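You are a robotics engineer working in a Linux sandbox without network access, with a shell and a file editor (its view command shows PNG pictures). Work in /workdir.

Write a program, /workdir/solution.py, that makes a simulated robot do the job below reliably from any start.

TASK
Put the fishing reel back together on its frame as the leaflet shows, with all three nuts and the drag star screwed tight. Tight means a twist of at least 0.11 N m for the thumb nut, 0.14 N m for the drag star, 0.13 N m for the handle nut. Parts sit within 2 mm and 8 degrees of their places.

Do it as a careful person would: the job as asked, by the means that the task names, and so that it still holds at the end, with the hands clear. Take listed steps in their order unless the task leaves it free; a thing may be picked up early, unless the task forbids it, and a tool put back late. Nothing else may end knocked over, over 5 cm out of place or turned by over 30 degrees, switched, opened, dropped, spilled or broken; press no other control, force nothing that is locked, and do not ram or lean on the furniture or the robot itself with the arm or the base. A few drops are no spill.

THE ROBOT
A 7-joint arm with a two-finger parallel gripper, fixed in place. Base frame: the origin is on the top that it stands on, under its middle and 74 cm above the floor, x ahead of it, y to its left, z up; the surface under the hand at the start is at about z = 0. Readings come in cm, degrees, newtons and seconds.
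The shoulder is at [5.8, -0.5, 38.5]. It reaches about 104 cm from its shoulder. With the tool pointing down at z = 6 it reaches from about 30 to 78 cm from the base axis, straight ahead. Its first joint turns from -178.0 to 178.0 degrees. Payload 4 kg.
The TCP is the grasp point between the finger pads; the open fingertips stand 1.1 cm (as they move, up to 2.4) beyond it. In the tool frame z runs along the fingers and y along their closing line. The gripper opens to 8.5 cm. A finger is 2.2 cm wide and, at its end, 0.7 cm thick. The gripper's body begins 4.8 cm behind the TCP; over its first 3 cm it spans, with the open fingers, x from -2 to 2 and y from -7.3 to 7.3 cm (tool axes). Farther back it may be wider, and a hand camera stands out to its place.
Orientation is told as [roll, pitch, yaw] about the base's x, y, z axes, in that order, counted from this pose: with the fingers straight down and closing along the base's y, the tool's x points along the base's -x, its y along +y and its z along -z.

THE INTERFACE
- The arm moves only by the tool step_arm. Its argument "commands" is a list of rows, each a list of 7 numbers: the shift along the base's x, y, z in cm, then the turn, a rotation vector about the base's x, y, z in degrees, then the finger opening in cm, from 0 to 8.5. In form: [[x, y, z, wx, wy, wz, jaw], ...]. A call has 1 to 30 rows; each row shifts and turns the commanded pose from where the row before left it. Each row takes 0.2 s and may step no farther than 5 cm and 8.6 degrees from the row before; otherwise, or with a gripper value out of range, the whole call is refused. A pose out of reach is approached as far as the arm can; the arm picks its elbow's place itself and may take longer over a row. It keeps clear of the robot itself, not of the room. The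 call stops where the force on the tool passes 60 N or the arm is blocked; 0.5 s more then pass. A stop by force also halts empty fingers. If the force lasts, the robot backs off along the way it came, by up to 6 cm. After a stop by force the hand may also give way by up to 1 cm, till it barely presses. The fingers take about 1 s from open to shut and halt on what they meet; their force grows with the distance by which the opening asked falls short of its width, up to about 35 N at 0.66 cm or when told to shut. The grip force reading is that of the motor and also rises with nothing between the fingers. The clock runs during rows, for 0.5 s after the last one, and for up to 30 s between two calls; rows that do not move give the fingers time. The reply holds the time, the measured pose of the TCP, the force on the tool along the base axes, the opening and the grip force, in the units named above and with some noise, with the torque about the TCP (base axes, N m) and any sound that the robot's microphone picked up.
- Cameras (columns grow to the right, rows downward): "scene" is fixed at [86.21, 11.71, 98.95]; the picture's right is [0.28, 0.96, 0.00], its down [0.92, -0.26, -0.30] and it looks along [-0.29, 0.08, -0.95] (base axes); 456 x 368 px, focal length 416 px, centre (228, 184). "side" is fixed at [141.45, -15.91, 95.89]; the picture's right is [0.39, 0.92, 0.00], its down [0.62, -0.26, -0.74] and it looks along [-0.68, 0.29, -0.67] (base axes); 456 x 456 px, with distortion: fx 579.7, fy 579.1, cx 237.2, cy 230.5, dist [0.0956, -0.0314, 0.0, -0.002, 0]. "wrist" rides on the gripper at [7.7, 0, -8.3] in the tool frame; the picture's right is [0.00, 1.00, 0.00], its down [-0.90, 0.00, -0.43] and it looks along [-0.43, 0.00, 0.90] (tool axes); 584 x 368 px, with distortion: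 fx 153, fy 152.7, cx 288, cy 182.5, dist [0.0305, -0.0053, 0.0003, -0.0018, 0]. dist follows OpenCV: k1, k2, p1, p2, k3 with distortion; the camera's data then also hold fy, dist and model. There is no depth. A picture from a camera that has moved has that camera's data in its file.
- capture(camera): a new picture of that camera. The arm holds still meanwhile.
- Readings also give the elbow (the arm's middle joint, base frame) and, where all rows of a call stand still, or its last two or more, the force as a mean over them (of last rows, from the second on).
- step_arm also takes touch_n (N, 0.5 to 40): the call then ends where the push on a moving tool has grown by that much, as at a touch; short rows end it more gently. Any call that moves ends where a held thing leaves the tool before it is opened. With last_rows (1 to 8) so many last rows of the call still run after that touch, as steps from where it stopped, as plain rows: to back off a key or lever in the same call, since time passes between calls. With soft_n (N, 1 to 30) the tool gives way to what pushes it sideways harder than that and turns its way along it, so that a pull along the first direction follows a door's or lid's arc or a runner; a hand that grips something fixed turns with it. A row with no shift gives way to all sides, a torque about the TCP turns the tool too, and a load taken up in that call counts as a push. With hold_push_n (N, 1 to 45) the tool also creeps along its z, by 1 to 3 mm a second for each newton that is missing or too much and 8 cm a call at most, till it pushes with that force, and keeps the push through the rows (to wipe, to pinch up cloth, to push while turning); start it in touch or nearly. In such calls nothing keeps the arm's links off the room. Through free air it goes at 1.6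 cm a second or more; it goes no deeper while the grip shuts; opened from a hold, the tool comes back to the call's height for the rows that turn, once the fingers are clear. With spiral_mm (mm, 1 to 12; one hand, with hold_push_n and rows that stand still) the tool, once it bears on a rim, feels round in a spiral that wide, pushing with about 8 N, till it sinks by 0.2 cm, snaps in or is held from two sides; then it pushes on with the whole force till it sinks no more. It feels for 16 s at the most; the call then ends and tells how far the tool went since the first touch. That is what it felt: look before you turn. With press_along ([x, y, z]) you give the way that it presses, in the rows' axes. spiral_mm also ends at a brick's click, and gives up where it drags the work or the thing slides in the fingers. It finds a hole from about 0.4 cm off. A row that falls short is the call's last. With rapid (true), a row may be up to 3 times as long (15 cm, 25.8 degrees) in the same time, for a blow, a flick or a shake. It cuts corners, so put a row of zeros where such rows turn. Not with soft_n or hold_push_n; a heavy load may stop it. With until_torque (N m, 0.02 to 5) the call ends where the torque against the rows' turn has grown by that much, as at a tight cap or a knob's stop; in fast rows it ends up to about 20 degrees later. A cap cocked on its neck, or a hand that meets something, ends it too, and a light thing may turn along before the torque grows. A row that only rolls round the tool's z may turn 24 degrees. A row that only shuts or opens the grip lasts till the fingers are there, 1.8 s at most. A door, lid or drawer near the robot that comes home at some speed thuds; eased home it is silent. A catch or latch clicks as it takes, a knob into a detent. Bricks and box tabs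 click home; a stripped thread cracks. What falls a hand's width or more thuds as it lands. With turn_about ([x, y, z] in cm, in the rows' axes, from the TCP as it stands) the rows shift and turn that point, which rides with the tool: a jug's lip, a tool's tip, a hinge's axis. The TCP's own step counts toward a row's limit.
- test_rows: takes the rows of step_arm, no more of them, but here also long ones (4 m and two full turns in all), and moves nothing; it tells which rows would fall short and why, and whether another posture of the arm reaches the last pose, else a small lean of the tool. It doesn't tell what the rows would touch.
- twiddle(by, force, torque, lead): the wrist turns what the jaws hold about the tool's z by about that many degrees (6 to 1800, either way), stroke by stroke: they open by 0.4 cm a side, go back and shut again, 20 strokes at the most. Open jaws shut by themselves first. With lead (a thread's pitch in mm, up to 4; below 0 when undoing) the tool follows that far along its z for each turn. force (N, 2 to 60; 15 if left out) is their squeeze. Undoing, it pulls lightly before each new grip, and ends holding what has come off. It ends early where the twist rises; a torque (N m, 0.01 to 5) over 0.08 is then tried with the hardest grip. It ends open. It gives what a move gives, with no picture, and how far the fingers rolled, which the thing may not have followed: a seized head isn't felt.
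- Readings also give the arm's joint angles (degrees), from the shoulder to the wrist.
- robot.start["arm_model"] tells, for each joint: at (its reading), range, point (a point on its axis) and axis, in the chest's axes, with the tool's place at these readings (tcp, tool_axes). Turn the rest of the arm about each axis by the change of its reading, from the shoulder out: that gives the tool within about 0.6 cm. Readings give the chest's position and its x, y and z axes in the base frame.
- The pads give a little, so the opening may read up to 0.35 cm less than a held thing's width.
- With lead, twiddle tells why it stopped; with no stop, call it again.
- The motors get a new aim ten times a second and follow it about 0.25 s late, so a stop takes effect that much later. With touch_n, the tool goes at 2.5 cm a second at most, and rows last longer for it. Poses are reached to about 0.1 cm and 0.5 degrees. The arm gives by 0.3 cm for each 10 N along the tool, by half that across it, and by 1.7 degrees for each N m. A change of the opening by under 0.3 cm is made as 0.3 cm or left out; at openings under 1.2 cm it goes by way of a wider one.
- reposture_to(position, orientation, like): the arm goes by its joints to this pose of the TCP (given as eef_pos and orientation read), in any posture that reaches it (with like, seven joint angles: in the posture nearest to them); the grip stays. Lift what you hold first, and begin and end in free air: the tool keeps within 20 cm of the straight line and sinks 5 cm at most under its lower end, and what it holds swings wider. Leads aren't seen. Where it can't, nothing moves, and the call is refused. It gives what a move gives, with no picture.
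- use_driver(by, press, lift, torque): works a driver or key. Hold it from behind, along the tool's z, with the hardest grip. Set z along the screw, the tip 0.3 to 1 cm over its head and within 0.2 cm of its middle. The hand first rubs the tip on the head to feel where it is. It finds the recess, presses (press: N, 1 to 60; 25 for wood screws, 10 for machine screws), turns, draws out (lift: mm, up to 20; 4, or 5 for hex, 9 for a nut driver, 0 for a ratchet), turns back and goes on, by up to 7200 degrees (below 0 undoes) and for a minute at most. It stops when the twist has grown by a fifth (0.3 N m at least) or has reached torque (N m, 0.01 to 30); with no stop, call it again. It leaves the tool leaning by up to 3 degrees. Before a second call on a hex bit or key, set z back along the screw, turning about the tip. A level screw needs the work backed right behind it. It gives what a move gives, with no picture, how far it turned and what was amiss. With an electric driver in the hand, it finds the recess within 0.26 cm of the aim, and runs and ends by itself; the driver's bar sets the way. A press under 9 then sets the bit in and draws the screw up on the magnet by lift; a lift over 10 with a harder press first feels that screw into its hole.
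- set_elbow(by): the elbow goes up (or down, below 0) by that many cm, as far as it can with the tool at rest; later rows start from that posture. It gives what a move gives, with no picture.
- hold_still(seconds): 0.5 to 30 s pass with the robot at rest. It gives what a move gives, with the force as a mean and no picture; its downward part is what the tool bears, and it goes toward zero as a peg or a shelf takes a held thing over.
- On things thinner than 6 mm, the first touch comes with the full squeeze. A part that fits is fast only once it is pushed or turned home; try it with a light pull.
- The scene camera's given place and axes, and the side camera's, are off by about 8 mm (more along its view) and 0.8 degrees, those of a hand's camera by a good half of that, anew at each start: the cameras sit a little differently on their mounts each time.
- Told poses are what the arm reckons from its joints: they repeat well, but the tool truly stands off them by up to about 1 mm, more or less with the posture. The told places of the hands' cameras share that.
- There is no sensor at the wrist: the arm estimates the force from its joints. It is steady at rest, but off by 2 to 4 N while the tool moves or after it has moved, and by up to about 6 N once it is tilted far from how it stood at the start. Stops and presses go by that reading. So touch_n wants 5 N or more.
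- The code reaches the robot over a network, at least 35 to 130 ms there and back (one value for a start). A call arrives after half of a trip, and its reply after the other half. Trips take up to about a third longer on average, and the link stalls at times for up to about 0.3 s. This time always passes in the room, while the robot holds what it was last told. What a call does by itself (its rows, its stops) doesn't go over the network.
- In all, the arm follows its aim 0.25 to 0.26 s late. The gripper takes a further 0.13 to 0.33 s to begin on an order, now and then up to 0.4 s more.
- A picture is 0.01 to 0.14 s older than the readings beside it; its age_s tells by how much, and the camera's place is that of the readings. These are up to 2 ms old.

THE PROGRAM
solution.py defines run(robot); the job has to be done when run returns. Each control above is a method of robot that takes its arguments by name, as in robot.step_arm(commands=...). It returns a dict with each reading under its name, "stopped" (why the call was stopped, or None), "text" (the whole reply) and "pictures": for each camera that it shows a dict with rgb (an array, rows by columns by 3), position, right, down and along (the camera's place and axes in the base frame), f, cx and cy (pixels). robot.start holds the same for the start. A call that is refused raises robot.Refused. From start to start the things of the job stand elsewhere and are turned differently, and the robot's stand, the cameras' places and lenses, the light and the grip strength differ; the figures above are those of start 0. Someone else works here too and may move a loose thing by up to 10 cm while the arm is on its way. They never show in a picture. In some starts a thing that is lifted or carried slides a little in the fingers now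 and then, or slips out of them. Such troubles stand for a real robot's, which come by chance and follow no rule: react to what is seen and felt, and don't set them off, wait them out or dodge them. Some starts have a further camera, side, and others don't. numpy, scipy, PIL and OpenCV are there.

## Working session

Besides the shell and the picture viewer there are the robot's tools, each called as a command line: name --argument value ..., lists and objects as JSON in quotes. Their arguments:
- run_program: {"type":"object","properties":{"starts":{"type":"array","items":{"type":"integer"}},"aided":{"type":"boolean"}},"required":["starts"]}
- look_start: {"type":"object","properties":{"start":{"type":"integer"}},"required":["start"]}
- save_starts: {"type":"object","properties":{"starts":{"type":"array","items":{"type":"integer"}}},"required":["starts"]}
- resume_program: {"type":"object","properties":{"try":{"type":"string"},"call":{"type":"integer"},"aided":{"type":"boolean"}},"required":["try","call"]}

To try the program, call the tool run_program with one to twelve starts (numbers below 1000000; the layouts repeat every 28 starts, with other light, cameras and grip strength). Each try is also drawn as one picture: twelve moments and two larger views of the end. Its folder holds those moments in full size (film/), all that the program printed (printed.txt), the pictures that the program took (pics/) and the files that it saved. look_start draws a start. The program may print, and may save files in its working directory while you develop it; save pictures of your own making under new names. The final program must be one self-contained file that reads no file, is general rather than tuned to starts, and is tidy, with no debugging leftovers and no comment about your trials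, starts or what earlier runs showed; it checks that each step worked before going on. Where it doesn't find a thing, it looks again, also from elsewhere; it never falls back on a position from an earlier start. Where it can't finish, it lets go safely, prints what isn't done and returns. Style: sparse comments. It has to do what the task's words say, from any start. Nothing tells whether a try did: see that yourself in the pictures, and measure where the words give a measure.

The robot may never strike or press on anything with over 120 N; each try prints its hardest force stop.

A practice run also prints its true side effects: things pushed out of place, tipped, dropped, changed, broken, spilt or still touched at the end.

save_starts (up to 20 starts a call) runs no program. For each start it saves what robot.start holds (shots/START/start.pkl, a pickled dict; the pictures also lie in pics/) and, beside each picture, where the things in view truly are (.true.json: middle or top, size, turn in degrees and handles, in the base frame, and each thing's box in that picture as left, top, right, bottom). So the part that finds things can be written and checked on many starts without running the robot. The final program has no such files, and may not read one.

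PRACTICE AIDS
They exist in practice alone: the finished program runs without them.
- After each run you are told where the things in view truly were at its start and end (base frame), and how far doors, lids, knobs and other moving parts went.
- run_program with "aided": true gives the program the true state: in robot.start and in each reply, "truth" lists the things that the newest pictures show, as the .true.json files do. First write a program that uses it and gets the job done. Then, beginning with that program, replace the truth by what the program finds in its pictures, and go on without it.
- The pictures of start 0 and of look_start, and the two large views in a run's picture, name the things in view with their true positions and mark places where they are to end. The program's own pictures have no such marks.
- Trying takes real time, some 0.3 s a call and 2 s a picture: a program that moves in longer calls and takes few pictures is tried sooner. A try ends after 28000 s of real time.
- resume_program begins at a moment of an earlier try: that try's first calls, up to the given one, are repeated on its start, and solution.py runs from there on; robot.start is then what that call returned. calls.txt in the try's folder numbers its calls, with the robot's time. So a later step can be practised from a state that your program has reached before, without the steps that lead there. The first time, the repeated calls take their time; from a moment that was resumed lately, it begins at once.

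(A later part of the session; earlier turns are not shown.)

```bash
cd /workdir; for r in 008_start19 009_start19 010_start19 011_start19; do echo == $r; cut -c1-250 runs/$r/log.txt | head -44; done | sed 's/  */ /g' | cut -c1-210 | head -130; grep -h '>>' runs/020_start110/log.txt runs/022_start110/log.txt runs/023_start110/log.txt | cut -c1-200 | head -90
```

```text
== 008_start19
sw 44 50 34 0 0 6.7 [49.9, 21.2, 0.3, 92.7, -0.3, 66.0, 0.7] [16.18, 11.3, 77.69] [34.25, 33.72, 34.03] 0.0 []
sw 44 60 34 0 0 8.0 [58.8, 21.4, -1.6, 92.4, 0.8, 66.3, -0.8] [14.41, 12.89, 77.69] [27.94, 38.14, 33.99] 0.2 []
sw 44 70 34 0 0 9.2 [68.7, 21.4, -1.7, 92.5, 0.7, 66.2, -0.4] [12.09, 14.08, 77.72] [21.03, 41.36, 33.96] 0.1 []
sw 44 80 34 0 0 10.4 [78.3, 21.4, -2.2, 92.4, 0.8, 66.3, -0.8] [9.6, 14.92, 77.7] [13.61, 43.33, 34.06] 0.1 []
sw 44 85 34 0 0 11.4 [83.5, 21.4, -2.1, 92.6, 1.2, 66.0, -1.2] [8.29, 15.1, 77.71] [9.84, 43.82, 33.95] 0.1 []
refused 44 90 34 0 0 it found no way there; nothing moved
refused 44 95 34 0 0 it found no way there; nothing moved
refused 44 100 34 0 0 it found no way there; nothing moved
refused 44 110 34 0 0 it found no way there; nothing moved
sw 44 45 34 0 0 14.3 [44.0, 21.1, -1.1, 92.9, 0.3, 65.8, 0.0] [17.29, 10.1, 77.69] [37.08, 31.06, 33.96] 0.0 []
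sw 44 80 26 20 0 16.6 [78.7, 27.1, -1.7, 100.3, 1.0, 52.9, 19.4] [10.29, 18.71, 76.02] [13.58, 43.3, 25.95] 0.1 []
refused 44 90 26 20 0 it found no way there; nothing moved
sw 44 45 26 20 0 19.2 [44.2, 27.1, -0.8, 100.1, 0.5, 53.0, 19.7] [20.11, 13.01, 75.9] [37.17, 31.11, 25.99] 0.1 []
roll60 20.2 [23.7, 30.5, -31.1, 99.9, 18.8, 54.5, 42.8] [25.62, 7.91, 74.92] [37.13, 31.1, 25.98] 0.0 []
elbow 21.4 [30.4, 28.6, -20.8, 100.1, 12.2, 53.3, 48.8] [23.51, 9.6, 75.5] [37.12, 31.11, 25.97] 0.1 ['out of reach, approached as far as the arm can: row 1']
roll120 22.8 [6.5, 43.2, -63.9, 99.1, 42.4, 65.5, 81.7] [34.29, 2.29, 69.61] [37.16, 31.06, 26.0] 0.0 []
elbow 24.7 [25.7, 29.9, -27.8, 99.8, 16.5, 54.2, 105.0] [24.9, 8.41, 75.09] [37.16, 31.1, 26.0] 0.1 ['out of reach, approached as far as the arm can: row 1']
roll60 26.1 [57.0, 27.2, 17.3, 100.9, -9.7, 53.3, 69.3] [16.99, 15.89, 75.81] [37.1, 31.16, 26.04] 0.1 []
elbow 27.0 [56.7, 27.2, 17.1, 100.9, -9.7, 53.3, 69.5] [17.1, 15.87, 75.77] [37.14, 31.12, 26.03] 0.1 ['out of reach, approached as far as the arm can: row 1']
roll0 28.3 [83.9, 37.9, 61.8, 101.9, -37.2, 63.5, 35.2] [9.6, 26.01, 71.31] [37.08, 31.13, 26.01] 0.0 []
elbow 30.7 [54.7, 27.1, 14.1, 100.8, -7.9, 53.2, 7.6] [17.6, 15.4, 75.9] [37.14, 31.09, 25.98] 0.0 ['out of reach, approached as far as the arm can: row 1']
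roll-60 32.0 [82.2, 36.2, 58.0, 101.9, -34.7, 61.9, -27.2] [10.31, 24.91, 72.1] [37.05, 31.18, 26.03] 0.0 []
elbow 34.0 [58.7, 27.4, 19.8, 101.0, -11.2, 53.6, -49.2] [16.7, 16.37, 75.7] [37.12, 31.14, 26.0] 0.1 ['out of reach, approached as far as the arm can: row 1']
roll-120 35.5 [79.8, 34.1, 53.1, 102.1, -31.2, 59.6, -90.2] [11.02, 23.51, 73.0] [37.07, 31.1, 26.01] 0.1 []
elbow 37.2 [62.7, 27.8, 25.6, 101.3, -14.3, 53.9, -106.1] [15.62, 17.4, 75.61] [37.1, 31.14, 26.05] 0.1 ['out of reach, approached as far as the arm can: row 1']
roll-60 38.7 [31.4, 28.5, -19.4, 100.0, 11.5, 53.5, -70.2] [23.3, 9.91, 75.58] [37.11, 31.11, 25.97] 0.1 []
elbow 39.5 [31.5, 28.4, -19.3, 100.0, 11.3, 53.5, -70.4] [23.2, 9.89, 75.6] [37.09, 31.13, 26.01] 0.0 ['out of reach, approached as far as the arm can: row 1']
roll0 41.0 [18.6, 32.8, -39.8, 99.7, 24.9, 56.5, -22.7] [27.51, 6.49, 74.09] [37.09, 31.13, 25.99] 0.0 []
elbow 42.5 [30.6, 28.6, -20.8, 100.1, 12.4, 53.4, -11.6] [23.51, 9.7, 75.51] [37.07, 31.15, 25.98] 0.0 ['out of reach, approached as far as the arm can: row 1']
sw 44 45 26 0 0 44.2 [45.2, 26.8, 0.4, 100.7, -0.2, 52.4, 0.2] [19.72, 13.1, 76.11] [37.04, 31.11, 25.96] 0.0 []
arc55 45.2 [52.7, 26.8, -3.2, 100.6, 2.0, 52.4, -1.8] [17.91, 14.8, 76.01] [31.22, 36.06, 26.02] 0.1 []
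arc65 46.2 [60.1, 27.1, -6.9, 100.5, 4.0, 52.5, -3.6] [16.01, 16.29, 76.0] [24.58, 39.87, 25.99] 0.0 []
arc75 47.2 [67.6, 27.4, -10.5, 100.4, 6.2, 52.7, -5.6] [13.81, 17.6, 75.9] [17.33, 42.46, 25.98] 0.0 []
arc85 48.1 [75.3, 27.9, -13.9, 100.0, 8.3, 53.2, -7.8] [11.52, 18.82, 75.7] [9.81, 43.89, 25.99] 0.1 []
arc95 49.1 [84.1, 28.1, -15.6, 100.1, 9.2, 53.2, -8.4] [8.61, 19.5, 75.7] [2.14, 43.8, 25.93] 0.1 []
arc100 50.0 [87.7, 28.3, -17.4, 100.0, 10.1, 53.3, -9.3] [7.3, 19.7, 75.59] [-1.65, 43.33, 25.98] 0.0 []
elbow 50.8 [87.7, 28.3, -17.4, 100.0, 10.1, 53.3, -9.3] [7.3, 19.7, 75.59] [-1.67, 43.33, 25.97] 0.0 ['out of reach, approached as far as the arm can: row 1']
refused 44 100 26 30 0 it found no way there; nothing moved
refused 44 95 26 0 0 it found no way there; nothing moved
sw 44 45 30 0 0 53.7 [44.0, 23.9, -0.8, 96.6, 0.1, 59.6, 0.2] [18.59, 11.4, 77.01] [37.12, 31.11, 30.05] 0.0 []
sw 70 10 26 0 0 58.0 [10.3, 66.8, 2.8, 19.7, -2.6, 93.6, 1.0] [44.2, 6.39, 54.99] [74.98, 12.14, 25.98] 0.0 []
sw 85 10 20 0 35 61.8 [10.1, 64.4, 0.1, 46.5, 0.4, 34.2, -0.4] [43.5, 6.09, 56.61] [89.73, 14.79, 20.03] 0.1 []
sw 96 10 12 0 58 64.0 [9.7, 84.1, -0.6, 33.1, 0.1, 5.0, 0.6] [47.3, 6.49, 42.81] [100.52, 16.67, 11.95] 0.0 []
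sw 96 10 6 0 58 65.2 [9.7, 91.5, -0.7, 26.9, 0.1, 3.6, 0.8] [47.61, 6.59, 37.41] [100.5, 16.66, 5.97] 0.0 []
== 009_start19
line spool down t12.9 p[20.0, 33.97, 8.94] o[-0.1, -0.1, -119.9] F[-0.3, -0.7, 0.2] T[0.09, -0.09, -0.07] w1.85 g0.1 []
line spool grip t14.1 p[19.99, 33.97, 8.96] o[-0.1, 0.0, -119.9] F[-0.4, -0.6, 0.0] T[0.14, -0.11, -0.07] w0.78 g34.6 ['mean force: [-0.4, -0.67, 0.21]']
line spool lift t15.1 p[20.02, 33.95, 10.95] o[-0.2, 0.0, -119.9] F[-1.6, -2.6, -2.8] T[0.45, -0.22, -0.01] w0.78 g34.9 [] [([20.0, 34.1, 6.6], [2.5, 10.6], 12.0, 0)]
line spool over t20.1 p[40.01, 34.04, 18.02] o[-0.1, -0.1, 180.0] F[-0.2, -1.1, -0.5] T[0.27, -0.21, -0.05] w0.78 g34.2 [] [([40.0, 34.1, 13.6], [9.6, 17.7], -48.0, 0)]
line spool touch foot 2.5 t24.8 p[39.97, 34.0, 10.95] o[0.0, -0.1, -180.0] F[0.6, 0.7, 2.3] T[-0.11, 0.01, 0.01] w0.78 g35.1 ["stopped in row 19: the force on the tool changed by as much as was asked; the comma
line spool in [([40.0, 34.0, 6.6], [2.5, 10.6], -48.0, 0)]
line spool done [([40.0, 34.0, 6.6], [2.5, 10.6], -48.0, 0)]
bridge plate down t38.7 p[4.7, 43.68, 3.64] o[0.1, 0.0, -64.0] F[-0.3, -2.2, 0.7] T[0.41, -0.12, 0.03] w1.92 g0.1 []
bridge plate grip t40.0 p[4.7, 43.67, 3.64] o[0.1, 0.0, -64.0] F[-0.6, -2.1, 1.2] T[0.4, -0.16, 0.02] w0.81 g35.0 ['mean force: [-0.31, -2.13, 0.87]']
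bridge plate lift t41.0 p[4.74, 43.66, 5.65] o[0.1, 0.0, -64.1] F[-1.0, -0.2, -1.9] T[0.1, -0.1, -0.08] w0.81 g34.4 [] [([2.6, 42.6, 5.7], [2.0, 9.4], 116.0, 0)]
bridge plate over t47.7 p[39.91, 31.22, 16.74] o[-0.1, 0.2, -179.9] F[-0.8, -0.4, -0.5] T[0.12, -0.13, 0.07] w0.81 g34.9 [] [([39.8, 33.6, 16.8], [13.1, 20.4], 0.0, 0)]
bridge plate touch foot 10.81 t50.2 p[40.18, 31.26, 14.46] o[-0.6, 0.0, 179.9] F[1.8, -1.2, -1.8] T[0.21, -0.35, -0.11] w0.81 g34.7 ["stopped in row 9: the force on the tool changed by as much as was asked; the
bridge plate spiral foot 8.35 t55.5 p[40.16, 31.24, 12.0] o[-0.2, -0.5, -179.6] F[-2.2, -1.3, 2.2] T[0.06, -0.29, 0.07] w0.81 g35.5 ['mean force: [0.56, -2.02, 4.31]', 'the tool went since the first touch: [-0.
bridge plate in [([40.0, 33.6, 12.1], [8.4, 15.7], 1.0, 0)]
bridge plate done [([40.0, 33.6, 12.1], [8.4, 15.7], 1.0, 0)]
pinion down t64.2 p[30.56, 29.29, 2.66] o[0.2, 0.1, 179.8] F[-0.1, -2.7, 0.5] T[0.49, -0.17, 0.09] w2.81 g0.0 []
pinion grip t65.5 p[30.55, 29.29, 2.65] o[0.2, 0.2, 179.9] F[0.0, -2.8, 0.6] T[0.5, -0.16, 0.08] w1.55 g35.0 ['mean force: [-0.02, -2.73, 0.59]']
pinion lift t66.5 p[30.55, 29.29, 4.68] o[0.2, 0.2, 179.9] F[0.4, -1.1, 1.0] T[0.35, -0.09, -0.17] w1.55 g35.1 [] [([30.6, 29.3, 2.7], [2.0, 3.4], 97.0, 0)]
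pinion over t75.0 p[40.0, 34.01, 13.78] o[0.1, -0.1, -90.0] F[-1.7, -2.1, 1.2] T[0.22, -0.31, 0.02] w1.52 g35.0 [] [([39.9, 34.1, 11.7], [11.0, 12.4], -173.0, 0)]
pinion touch foot 8.89 t77.3 p[39.99, 33.99, 11.53] o[0.0, -0.2, -90.0] F[-0.7, -2.7, 1.4] T[0.54, -0.21, 0.04] w1.52 g34.5 ["stopped in row 8: the force on the tool changed by as much as was asked; the command
pinion in [([40.0, 34.1, 9.6], [8.9, 10.3], -172.0, 0)]
pinion done [([40.0, 34.1, 9.6], [8.9, 10.3], -172.0, 0)]
main gear down t90.6 p[34.48, 21.51, 2.44] o[0.0, 0.0, -179.8] F[-1.3, -1.5, 0.8] T[0.3, -0.12, 0.06] w4.85 g0.1 []
main gear grip t91.9 p[34.49, 21.5, 2.48] o[-0.1, 0.0, -179.9] F[-1.2, -1.3, 0.8] T[0.27, -0.07, 0.03] w3.44 g35.0 ['mean force: [-1.17, -1.42, 0.77]']
main gear lift t92.9 p[34.5, 21.47, 4.55] o[-0.1, 0.0, -179.9] F[-0.7, -0.5, -1.0] T[0.16, -0.24, -0.03] w3.44 g34.8 [] [([34.5, 21.5, 2.6], [2.1, 3.1], -74.0, 0)]
main gear over t100.7 p[39.97, 31.22, 18.59] o[0.0, 0.3, -90.1] F[-1.5, -1.3, 0.1] T[0.12, -0.25, 0.11] w3.4 g34.8 [] [([39.9, 31.2, 16.3], [15.8, 16.8], 17.0, 0)]
main gear touch foot 13.05 t103.4 p[39.95, 31.18, 15.56] o[-0.1, 0.2, -90.1] F[0.1, 0.6, 2.1] T[0.0, -0.03, 0.02] w3.4 g35.1 ["stopped in row 10: the force on the tool changed by as much as was asked; the comma
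main gear spiral foot 9.09 t122.8 p[39.85, 31.29, 11.6] o[0.3, 0.0, -89.8] F[-1.6, -1.0, 8.6] T[0.1, -0.29, -0.02] w3.37 g34.6 ['mean force: [0.93, -0.74, 6.62]', 'the tool went since the first touch: [-0.12, 0
main gear touch foot 9.07 t123.9 p[39.84, 31.25, 11.58] o[0.3, 0.0, -89.8] F[0.0, -0.5, 0.5] T[0.05, -0.11, -0.03] w3.37 g35.5 ["stopped in row 3: the force on the tool changed by as much as was asked; the comm
main gear spiral foot 9.01 t141.0 p[39.86, 31.29, 11.52] o[0.1, 0.7, -91.3] F[10.4, -9.5, 7.7] T[0.24, -0.27, -0.09] w3.37 g35.1 ['mean force: [0.99, 0.37, 7.65]', 'the tool went since the first touch: [0.0, 0.
main gear in [([39.8, 31.3, 9.4], [8.9, 9.9], 17.0, 0)]
main gear done [([39.8, 31.3, 9.4], [8.9, 9.9], 17.0, 0)]
drag washer down t151.4 p[17.55, 18.24, 3.84] o[-0.2, -25.1, -122.2] F[-0.5, 1.4, -0.1] T[-0.02, -0.01, 0.23] w4.03 g0.1 []
drag washer grip t152.8 p[17.56, 18.25, 3.83] o[-0.2, -25.1, -122.2] F[-0.4, 1.5, 0.0] T[-0.04, 0.01, 0.23] w2.81 g35.1 ['mean force: [-0.45, 1.48, 0.0]']
drag washer lift t154.0 p[17.56, 18.25, 5.92] o[-0.2, -25.1, -122.2] F[1.4, 0.5, 1.4] T[0.05, 0.14, 0.03] w2.81 g25.6 [] [([17.4, 18.0, 3.7], [3.6, 3.9], -37.0, 0)]
drag washer over t159.3 p[39.96, 31.48, 18.41] o[0.2, -25.0, -90.2] F[2.2, 0.2, 0.9] T[0.12, 0.27, -0.02] w2.81 g34.8 [] [([39.9, 31.2, 16.2], [16.1, 16.4], -5.0, 0)]
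drag washer touch foot 10.14 t163.6 p[39.98, 31.49, 12.51] o[0.2, -25.0, -90.2] F[0.8, -1.7, 2.2] T[0.4, 0.26, 0.13] w2.81 g35.3 ["stopped in row 18: the force on the tool changed by as much as was asked; the c
drag washer spiral foot 10.14 t180.8 p[39.9, 31.63, 12.51] o[0.1, -25.1, -90.4] F[2.3, -0.6, 7.6] T[-0.07, 0.37, -0.02] w2.81 g34.7 ['mean force: [1.3, 0.2, 9.54]', 'the tool went since the first touch: [-0.09,
drag washer touch foot 10.14 t181.9 p[39.88, 31.6, 12.51] o[0.0, -25.0, -90.3] F[2.6, 0.1, 0.7] T[0.08, 0.26, -0.09] w2.81 g34.6 ["stopped in row 3: the force on the tool changed by as much as was asked; the co
drag washer spiral foot 10.14 t190.1 p[39.98, 31.36, 12.51] o[0.1, -23.1, -89.6] F[2.4, -0.5, -0.2] T[0.12, 0.28, 0.1] w2.81 g34.7 ['mean force: [3.79, 0.97, 7.73]', 'the tool went since the first touch: [0.11,
drag washer touch foot 10.14 t191.2 p[39.98, 31.36, 12.51] o[0.1, -23.1, -89.6] F[2.5, -0.2, 0.0] T[0.11, 0.37, 0.08] w2.81 g34.4 ["stopped in row 2: the force on the tool changed by as much as was asked; the c
drag washer in [([40.0, 31.2, 10.3], [10.1, 10.5], -5.0, 2)]
drag washer done [([40.0, 31.2, 10.1], [9.9, 10.2], -6.0, 0)]
drag sleeve down t203.3 p[39.0, 49.01, 3.22] o[0.0, 0.1, -179.8] F[0.6, -0.8, 1.6] T[0.12, 0.13, 0.08] w2.37 g0.1 []
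== 010_start19
dict_keys(['stopped', 'text', 't', 'eef_pos', 'orientation', 'force', 'wrist_torque', 'gripper_width', 'grip_force', 'joint angles', 'elbow', "joints allow a turn about the tool's z of", 'chest position', 'ches
thumb nut grip t310.0 p[56.98, 30.92, 2.65] o[0.0, 0.0, -150.1] F[-0.2, -1.4, -0.5] T[0.32, -0.06, -0.01] w1.78 g34.6 ['mean force: [-0.25, -1.55, -0.5]']
thumb nut over t315.7 p[43.53, 34.59, 16.04] o[0.1, 0.0, -89.8] F[-1.5, -2.1, 0.5] T[0.46, -0.17, 0.16] w1.7 g35.2 [] [([43.5, 34.7, 14.2], [13.4, 14.9], 123.0, 0)]
thumb nut touch foot 12.94 t317.3 p[43.56, 34.62, 15.63] o[0.1, -0.1, -89.8] F[0.4, -2.3, 0.6] T[0.36, 0.08, 0.02] w1.7 g34.2 ["stopped in row 5: the force on the tool changed by as much as was asked; the comma
thumb nut in [([43.5, 34.7, 13.8], [13.0, 14.5], 123.0, 0)]
thumb nut tw t339.8 p[43.38, 34.67, 15.75] o[-0.2, -0.2, 89.8] F[-1.6, -0.7, -0.3] T[0.15, -0.25, 0.04] w2.63 g0.1 ['mean force: [-1.28, -0.55, -0.04]', 'fingers rolled: 360.0', 'strokes: 3'] [63.6, 46.9, 34.9,
 [([43.2, 34.8, 13.6], [12.7, 14.6], 122.0, 8)]
thumb nut tw t372.0 p[43.32, 34.81, 15.92] o[-0.4, -0.1, 90.3] F[-0.3, -2.2, 1.4] T[0.44, -0.04, 0.0] w2.63 g0.0 ['mean force: [-0.26, -2.13, 1.4]', 'fingers rolled: 360.0', 'strokes: 3'] [61.1, 45.5, 29.9, 93.
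 [([43.2, 34.9, 13.6], [12.7, 14.5], 126.0, 8)]
thumb nut tw t404.1 p[43.16, 34.86, 16.04] o[-1.0, -0.2, 90.3] F[1.3, -0.6, 1.6] T[0.22, 0.16, 0.11] w2.63 g0.0 ['mean force: [1.39, -0.54, 2.18]', 'fingers rolled: 360.0', 'strokes: 3'] [60.9, 44.9, 28.7, 93.7
 [([43.1, 35.1, 13.6], [12.7, 14.5], 125.0, 8)]
thumb nut tw t423.9 p[43.23, 34.86, 15.72] o[0.1, 0.9, -150.0] F[-0.6, -1.1, 0.1] T[0.19, -0.15, -0.03] w0.0 g28.6 ['mean force: [-0.54, -1.02, 0.11]', 'fingers rolled: 60.0', 'strokes: 1', 'stopped: the grip s
 [([43.0, 36.7, 12.2], [11.0, 13.3], 39.0, 90)]
thumb nut done [([43.0, 36.7, 12.2], [11.0, 13.3], 39.0, 90)]
thumb nut2 grip t434.4 p[42.51, 42.8, 2.9] o[0.0, -0.4, -90.0] F[0.3, 0.0, 5.1] T[-0.03, 0.03, -0.04] w1.78 g34.7 ['mean force: [0.45, 0.2, 4.97]', 'heard: thud']
thumb nut2 over t438.8 p[36.43, 34.59, 16.12] o[0.1, 0.0, -90.0] F[-1.7, -3.3, -0.2] T[0.37, -0.26, 0.0] w1.7 g35.1 [] [([36.4, 34.5, 14.0], [13.2, 14.7], 87.0, 1), ([45.7, 39.1, 2.9], [1.6, 4.1], 166.0, 90)]
thumb nut2 touch foot 12.02 t441.0 p[36.48, 34.66, 14.71] o[0.0, -0.1, -90.1] F[-2.3, -2.3, 1.1] T[0.5, -0.34, -0.02] w1.7 g35.0 ["stopped in row 8: the force on the tool changed by as much as was asked; the co
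thumb nut2 in [([36.5, 34.6, 12.5], [11.8, 13.3], 88.0, 0), ([45.7, 39.1, 2.9], [1.6, 4.1], 166.0, 90)]
thumb nut2 tw t504.8 p[36.49, 34.55, 14.54] o[0.2, -0.9, 20.3] F[-0.2, -0.2, 2.3] T[0.14, -0.13, -0.07] w2.63 g0.1 ['mean force: [-0.25, -0.33, 2.28]', 'fingers rolled: 970.0', 'strokes: 6'] [78.6, 47.6, 47.5, 
 [([36.5, 34.6, 12.3], [11.6, 13.1], -160.0, 0), ([45.7, 39.1, 2.9], [1.6, 4.1], 166.0, 90)]
thumb nut2 tw t576.5 p[36.47, 34.58, 14.44] o[-0.4, -0.9, 19.9] F[-1.7, -0.6, -0.2] T[0.12, -0.33, 0.07] w2.63 g0.0 ['mean force: [-1.73, -0.72, -0.2]', 'fingers rolled: 900.0', 'strokes: 6'] [78.8, 47.8, 47.3,
 [([36.5, 34.6, 12.1], [11.4, 12.9], 20.0, 0), ([45.7, 39.1, 2.9], [1.6, 4.1], 166.0, 90)]
thumb nut2 done [([36.5, 34.6, 12.1], [11.4, 12.9], 20.0, 0), ([45.7, 39.1, 2.9], [1.6, 4.1], 166.0, 90)]
drag star grip t591.1 p[64.71, 23.92, 2.41] o[0.0, 0.0, 160.9] F[-1.4, -2.7, 0.2] T[0.39, -0.23, 0.11] w4.14 g34.4 ['mean force: [-1.42, -2.68, 0.15]']
drag star over t600.2 p[40.0, 31.25, 18.84] o[0.1, 0.0, -90.1] F[0.0, 0.5, 0.5] T[-0.03, 0.0, 0.13] w4.14 g33.8 [] [([40.0, 31.3, 16.9], [16.4, 17.3], -90.0, 0)]
drag star touch foot 13.38 t603.6 p[39.98, 31.22, 15.82] o[0.2, -0.1, -90.1] F[-0.1, -0.2, -0.9] T[0.06, -0.11, 0.05] w4.14 g34.8 ["stopped in row 14: the force on the tool changed by as much as was asked; the 
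drag star in [([40.0, 31.3, 13.9], [13.4, 14.3], -90.0, 0)]
drag star tw t626.6 p[40.01, 31.22, 15.68] o[0.3, -0.3, 90.2] F[-0.2, -1.7, 0.1] T[0.26, -0.14, 0.13] w6.14 g0.0 ['mean force: [-0.19, -1.73, 0.16]', 'fingers rolled: 360.0', 'strokes: 3'] [65.8, 43.2, 36.7, 10
 [([40.0, 31.3, 13.7], [13.3, 14.2], -90.0, 0)]
drag star tw t660.4 p[40.01, 31.23, 15.7] o[0.1, -1.0, 90.4] F[1.0, -2.3, -0.9] T[0.34, 0.08, 0.04] w6.14 g0.0 ['mean force: [0.81, -2.35, -0.74]', 'fingers rolled: 360.0', 'strokes: 3'] [62.0, 41.4, 30.7, 103.
 [([40.0, 31.3, 13.6], [13.2, 14.1], -89.0, 0)]
drag star tw t703.7 p[39.88, 31.24, 15.67] o[-0.7, -0.3, 151.8] F[-1.9, -2.3, 0.7] T[0.38, -0.35, 0.08] w6.14 g0.0 ['mean force: [-1.67, -2.14, 0.75]', 'fingers rolled: 323.0', 'strokes: 4', 'stopped: the twist
 [([40.0, 31.3, 13.5], [13.0, 13.9], -89.0, 0)]
drag star done [([40.0, 31.3, 13.5], [13.0, 13.9], -89.0, 0)]
== 011_start19
dict_keys(['stopped', 'text', 't', 'eef_pos', 'orientation', 'force', 'wrist_torque', 'gripper_width', 'grip_force', 'joint angles', 'elbow', "joints allow a turn about the tool's z of", 'chest position', 'ches
drag star grip t312.8 p[64.71, 23.91, 2.44] o[-0.1, 0.0, 161.0] F[-0.3, -1.6, 0.6] T[0.3, -0.04, 0.06] w4.22 g34.3 ['mean force: [-0.33, -1.63, 0.64]']
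drag star over t320.4 p[40.02, 31.22, 18.8] o[0.0, 0.0, -90.0] F[-1.5, -1.2, -0.3] T[0.28, -0.31, 0.16] w4.22 g34.5 [] [([40.0, 31.3, 16.8], [16.3, 17.3], -89.0, 0)]
drag star touch foot 13.66 t323.4 p[39.99, 31.24, 16.1] o[0.0, 0.0, -90.0] F[-0.4, -1.9, 0.8] T[0.35, -0.03, 0.12] w4.22 g34.0 ["stopped in row 12: the force on the tool changed by as much as was asked; the com
[1286s #7 p3 r2606] >> start -8.846 ([54.0, 9.7, 15.5], -144.0, 0) ([54.0, 9.7, 15.3], -130.0, 0) ([54.0, 9.7, 13.5], 59.0, 0) -135.005
[1316s #27 p7 r2667] >> cranked -6.872 ([54.0, 9.7, 15.5], -142.0, 0) ([54.0, 9.7, 15.3], -125.0, 0) ([54.0, 9.7, 13.5], 61.0, 0) -135.005
[1350s #47 p10 r2755] >> tightened -6.912 ([54.0, 9.7, 15.5], -142.0, 0) ([54.0, 9.7, 15.3], -148.0, 0) ([54.0, 9.7, 13.5], 61.0, 0) -135.005
[1379s #69 p14 r2824] >> cranked +25 13.509 ([54.0, 9.7, 15.5], -121.0, 0) ([54.0, 9.7, 15.3], -123.0, 0) ([54.0, 9.7, 13.5], 82.0, 0) -135.005
[1408s #86 p17 r2902] >> tightened 2.141 ([54.0, 9.7, 15.5], -133.0, 0) ([54.0, 9.7, 15.3], -141.0, 0) ([54.0, 9.7, 13.5], 70.0, 0) -135.005
[1434s #102 p21 r2952] >> cranked back 2.179 ([54.0, 9.7, 15.5], -133.0, 0) ([54.0, 9.7, 15.3], -141.0, 0) ([54.0, 9.7, 13.5], 70.0, 0) -135.005
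[1461s #116 p24 r3029] >> tightened 1.407 ([54.0, 9.7, 15.5], -134.0, 0) ([54.0, 9.7, 15.3], -144.0, 0) ([54.0, 9.7, 13.5], 70.0, 0) -135.005
[1280s #1 p0 r1] >> none
[1294s #15 p1 r18] >> thumb nut open yaw 135.0 T 0.04 true 132.0 -144.0 59.0
[1296s #18 p2 r35] >> thumb nut shut yaw 134.9 T -0.08 true 132.0 -144.0 60.0
[1298s #21 p3 r53] >> thumb nut 0 yaw 133.2 T 0.06 true 132.0 -144.0 60.0
[1300s #24 p4 r70] >> thumb nut 1 yaw 131.1 T 0.11 true 132.0 -144.0 60.0
[1302s #27 p5 r85] >> thumb nut 2 yaw 129.0 T 0.11 true 132.0 -144.0 60.0
[1303s #30 p6 r101] >> thumb nut 3 yaw 127.1 T 0.16 true 132.0 -144.0 60.0
[1305s #33 p7 r119] >> thumb nut 4 yaw 125.3 T 0.06 true 132.0 -144.0 60.0
[1307s #36 p8 r136] >> thumb nut 5 yaw 123.3 T 0.08 true 131.0 -144.0 60.0
[1309s #39 p9 r151] >> thumb nut 6 yaw 121.3 T 0.03 true 131.0 -144.0 60.0
[1311s #42 p10 r167] >> thumb nut 7 yaw 119.2 T 0.1 true 131.0 -144.0 60.0
[1313s #45 p11 r181] >> thumb nut 8 yaw 117.2 T 0.03 true 131.0 -144.0 60.0
[1315s #48 p12 r197] >> thumb nut 9 yaw 115.1 T 0.0 true 131.0 -144.0 60.0
[1317s #51 p13 r213] >> thumb nut 10 yaw 113.0 T 0.02 true 131.0 -144.0 60.0
[1318s #54 p14 r229] >> thumb nut 11 yaw 110.9 T -0.07 true 131.0 -144.0 60.0
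[1320s #57 p15 r245] >> thumb nut 12 yaw 109.2 T -0.07 true 131.0 -144.0 60.0
[1322s #60 p16 r261] >> thumb nut 13 yaw 107.1 T -0.04 true 131.0 -144.0 60.0
[1324s #63 p17 r279] >> thumb nut 14 yaw 105.0 T -0.04 true 131.0 -144.0 60.0
[1326s #66 p18 r295] >> thumb nut 15 yaw 103.1 T -0.12 true 131.0 -144.0 60.0
[1328s #69 p19 r312] >> thumb nut 16 yaw 100.8 T -0.01 true 131.0 -144.0 60.0
[1330s #72 p20 r328] >> thumb nut 17 yaw 98.9 T -0.1 true 131.0 -144.0 60.0
[1332s #75 p21 r341] >> thumb nut 18 yaw 97.2 T -0.03 true 131.0 -144.0 60.0
[1334s #78 p22 r356] >> thumb nut 19 yaw 95.0 T 0.08 true 131.0 -144.0 60.0
[1335s #81 p23 r371] >> thumb nut 20 yaw 93.2 T 0.09 true 131.0 -144.0 60.0
[1337s #84 p24 r389] >> thumb nut 21 yaw 91.4 T 0.13 true 131.0 -144.0 59.0
[1340s #87 p25 r400] >> thumb nut let go yaw 90.9 T -0.03 true 131.0 -144.0 59.0
[1354s #99 p26 r414] >> handle nut open yaw 44.9 T 0.1 true -130.0 -144.0 59.0
[1356s #102 p27 r426] >> handle nut shut yaw 44.9 T 0.11 true -130.0 -144.0 59.0
[1358s #105 p28 r441] >> handle nut 0 yaw 43.0 T 0.19 true -132.0 -144.0 59.0
[1360s #108 p29 r455] >> handle nut 1 yaw 40.9 T 0.18 true -134.0 -145.0 59.0
[1362s #111 p30 r467] >> handle nut 2 yaw 39.2 T 0.11 true -136.0 -145.0 59.0
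[1364s #114 p31 r476] >> handle nut 3 yaw 37.1 T 0.14 true -138.0 -145.0 59.0
[1366s #117 p32 r485] >> handle nut 4 yaw 35.2 T 0.11 true -140.0 -145.0 59.0
[1368s #120 p33 r494] >> handle nut 5 yaw 33.1 T 0.04 true -142.0 -145.0 59.0
[1370s #123 p34 r504] >> handle nut 6 yaw 31.2 T 0.06 true -144.0 -145.0 59.0
[1371s #126 p35 r515] >> handle nut 7 yaw 29.2 T 0.09 true -146.0 -146.0 59.0
[1373s #129 p36 r527] >> handle nut 8 yaw 27.3 T 0.09 true -148.0 -146.0 59.0
[1375s #132 p37 r537] >> handle nut 9 yaw 25.1 T 0.11 true -150.0 -146.0 59.0
[1377s #135 p38 r550] >> handle nut 10 yaw 23.3 T 0.09 true -152.0 -146.0 59.0
[1379s #138 p39 r560] >> handle nut 11 yaw 21.3 T 0.09 true -154.0 -146.0 59.0
[1381s #141 p40 r571] >> handle nut 12 yaw 19.2 T 0.12 true -156.0 -147.0 59.0
[1383s #144 p41 r582] >> handle nut 13 yaw 17.2 T 0.16 true -158.0 -147.0 59.0
[1385s #147 p42 r591] >> handle nut 14 yaw 15.2 T 0.16 true -160.0 -147.0 59.0
[1387s #150 p43 r602] >> handle nut 15 yaw 13.2 T 0.22 true -162.0 -147.0 59.0
[1388s #153 p44 r611] >> handle nut 16 yaw 11.2 T 0.15 true -164.0 -147.0 59.0
[1390s #156 p45 r623] >> handle nut 17 yaw 9.3 T 0.17 true -166.0 -148.0 59.0
[1392s #159 p46 r635] >> handle nut 18 yaw 7.1 T 0.18 true -168.0 -148.0 59.0
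[1394s #162 p47 r647] >> handle nut 19 yaw 5.3 T 0.18 true -168.0 -148.0 59.0
[1396s #165 p48 r660] >> handle nut 20 yaw 3.0 T 0.14 true -168.0 -148.0 59.0
[1398s #168 p49 r672] >> handle nut 21 yaw 1.2 T 0.13 true -169.0 -148.0 59.0
[1400s #171 p50 r679] >> handle nut let go yaw 0.9 T 0.01 true -169.0 -148.0 59.0
[1292s #13 p1 r13] >> handle nut open yaw 135.1 T 0.04 true -130.0 -144.0 59.0 None None None
[1303s #15 p2 r63] >> handle nut 0.06 yaw 128.6 T 0.0 true -125.0 -144.0 60.0 2.0 2 the twist at the wrist rose to the torque asked for
[1315s #17 p3 r114] >> handle nut 0.09 yaw 124.4 T 0.0 true -129.0 -144.0 60.0 2.0 2 the twist at the wrist rose to the torque asked for
[1328s #19 p4 r169] >> handle nut 0.13 yaw 111.1 T 0.02 true -141.0 -144.0 60.0 2.0 2 the twist at the wrist rose to the torque asked for
[1340s #21 p5 r213] >> handle nut 0.13 yaw 107.9 T 0.0 true -144.0 -144.0 60.0 2.0 2 the twist at the wrist rose to the torque asked for
[1351s #23 p6 r255] >> handle nut 0.17 yaw 100.2 T -0.03 true -152.0 -144.0 60.0 2.0 2 the twist at the wrist rose to the torque asked for
[1363s #25 p7 r300] >> handle nut 0.21 yaw 88.8 T -0.03 true -163.0 -144.0 59.0 2.0 2 the twist at the wrist rose to the torque asked for
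[1375s #27 p8 r340] >> handle nut 0.21 yaw 83.1 T -0.05 true -169.0 -144.0 59.0 2.0 2 the twist at the wrist rose to the torque asked for
[1387s #29 p9 r375] >> handle nut 0.26 yaw 74.5 T -0.05 true -173.0 -144.0 60.0 1.0 2 the twist at the wrist rose to the torque asked for
[1403s #31 p10 r430] >> handle nut 0.26 yaw 37.5 T -0.06 true -175.0 -144.0 59.0 59.0 2 the twist at the wrist rose to the torque asked for
[1418s #33 p11 r477] >> handle nut 0.32 yaw 8.1 T -0.08 true -176.0 -144.0 60.0 90.0 2 None
[1440s #35 p12 r550] >> handle nut 0.4 yaw 38.3 T -0.11 true -176.0 -145.0 59.0 90.0 2 None
[1454s #37 p13 r605] >> handle nut 0.5 yaw 8.3 T -0.08 true -177.0 -145.0 59.0 90.0 2 None
```

```bash
cd /workdir; ls; ls src dev runs | head -120; wc -l src/*.py; cat dev/build.sh dev/final.sh
```

```text
__pycache__
dev
pics
runs
shots
solution.py
src
start0
dev:
__pycache__
ba1.py
build.sh
cal28.pkl
devtail.py
ed.py
exp_asm.py
final.sh
frames.pkl
g1.py
g2.py
layouts.pkl
leaf.py
leans.pkl
load.py
m19.npy
m_crank.py
m_data.py
m_drag.py
m_drop.py
m_drop2.py
m_ease.py
m_main.py
m_offsets.py
m_settle.py
m_strip.py
m_torque.py
mkresume.py
p1.py
p2.py
p3.py
p4.py
p5.py
p6.py
reproj.pkl
sd.pkl
show.sh
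slides.pkl
solution_028.py
src_v1
src_v2
src_v3
src_v4
src_v5
src_v5b
src_v6
src_v7
stat1.py
t_216.py
t_216b.py
t_234.py
t_any.py
t_any2.py
t_back.py
t_bias.py
t_chain.py
t_crop.py
t_dims.py
t_drops.py
t_egg.py
t_end.py
t_end2.py
t_end3.py
t_fallen.py
t_hand.py
t_hfit.py
t_hh.py
t_hm.py
t_hyaw.py
t_lean0.py
t_lean1.py
t_lp.py
t_lying.py
t_nut.py
t_odd.py
t_off.py
t_peak.py
t_plan.py
t_plate.py
t_plate2.py
t_pres.py
t_pres2.py
t_repo.py
t_reproj.py
t_res.py
t_sd.py
t_search.py
t_shaft.py
t_shove.py
t_show.py
t_slide.py
t_slide2.py
t_slips.py
t_star.py
t_tr.py
t_truth.py
t_yaw.py
t_yaw2.py
v.py
vis.py
xlib.py
yaw2.pkl

runs:
004_start25
005_start13
005_start19
006_start19
007_start19
008_start19
009_start19
010_start19
011_start19
012_start0
012_start11
012_start16
012_start2
012_start22
012_start24
  132 src/a_base.py
  214 src/b_parts.py
  293 src/c_arm.py
  118 src/d_view.py
  170 src/e_fit.py
  288 src/f_search.py
  228 src/g_bench.py
  460 src/h_job.py
 1903 total
#!/bin/bash
# build.sh MAIN : development build
cd /workdir; cat src/[a-y]_*.py | sed 's/^def run(robot)/def real_run(robot)/' > solution.py; cat dev/devtail.py dev/$1 >> solution.py; python -m py_compile solution.py
#!/bin/bash
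# the final file: the sources without their log lines
cd /workdir; python - <<'PY'
import glob,re
parts=[]
for f in sorted(glob.glob('src/[a-y]_*.py')):
    parts.append(''.join(l for l in open(f) if not re.match(r'\s*(log|tag)\(',l)).strip('\n'))
open('solution.py','w').write('\n\n\n'.join(parts)+'\n')
PY
python -m py_compile solution.py
```

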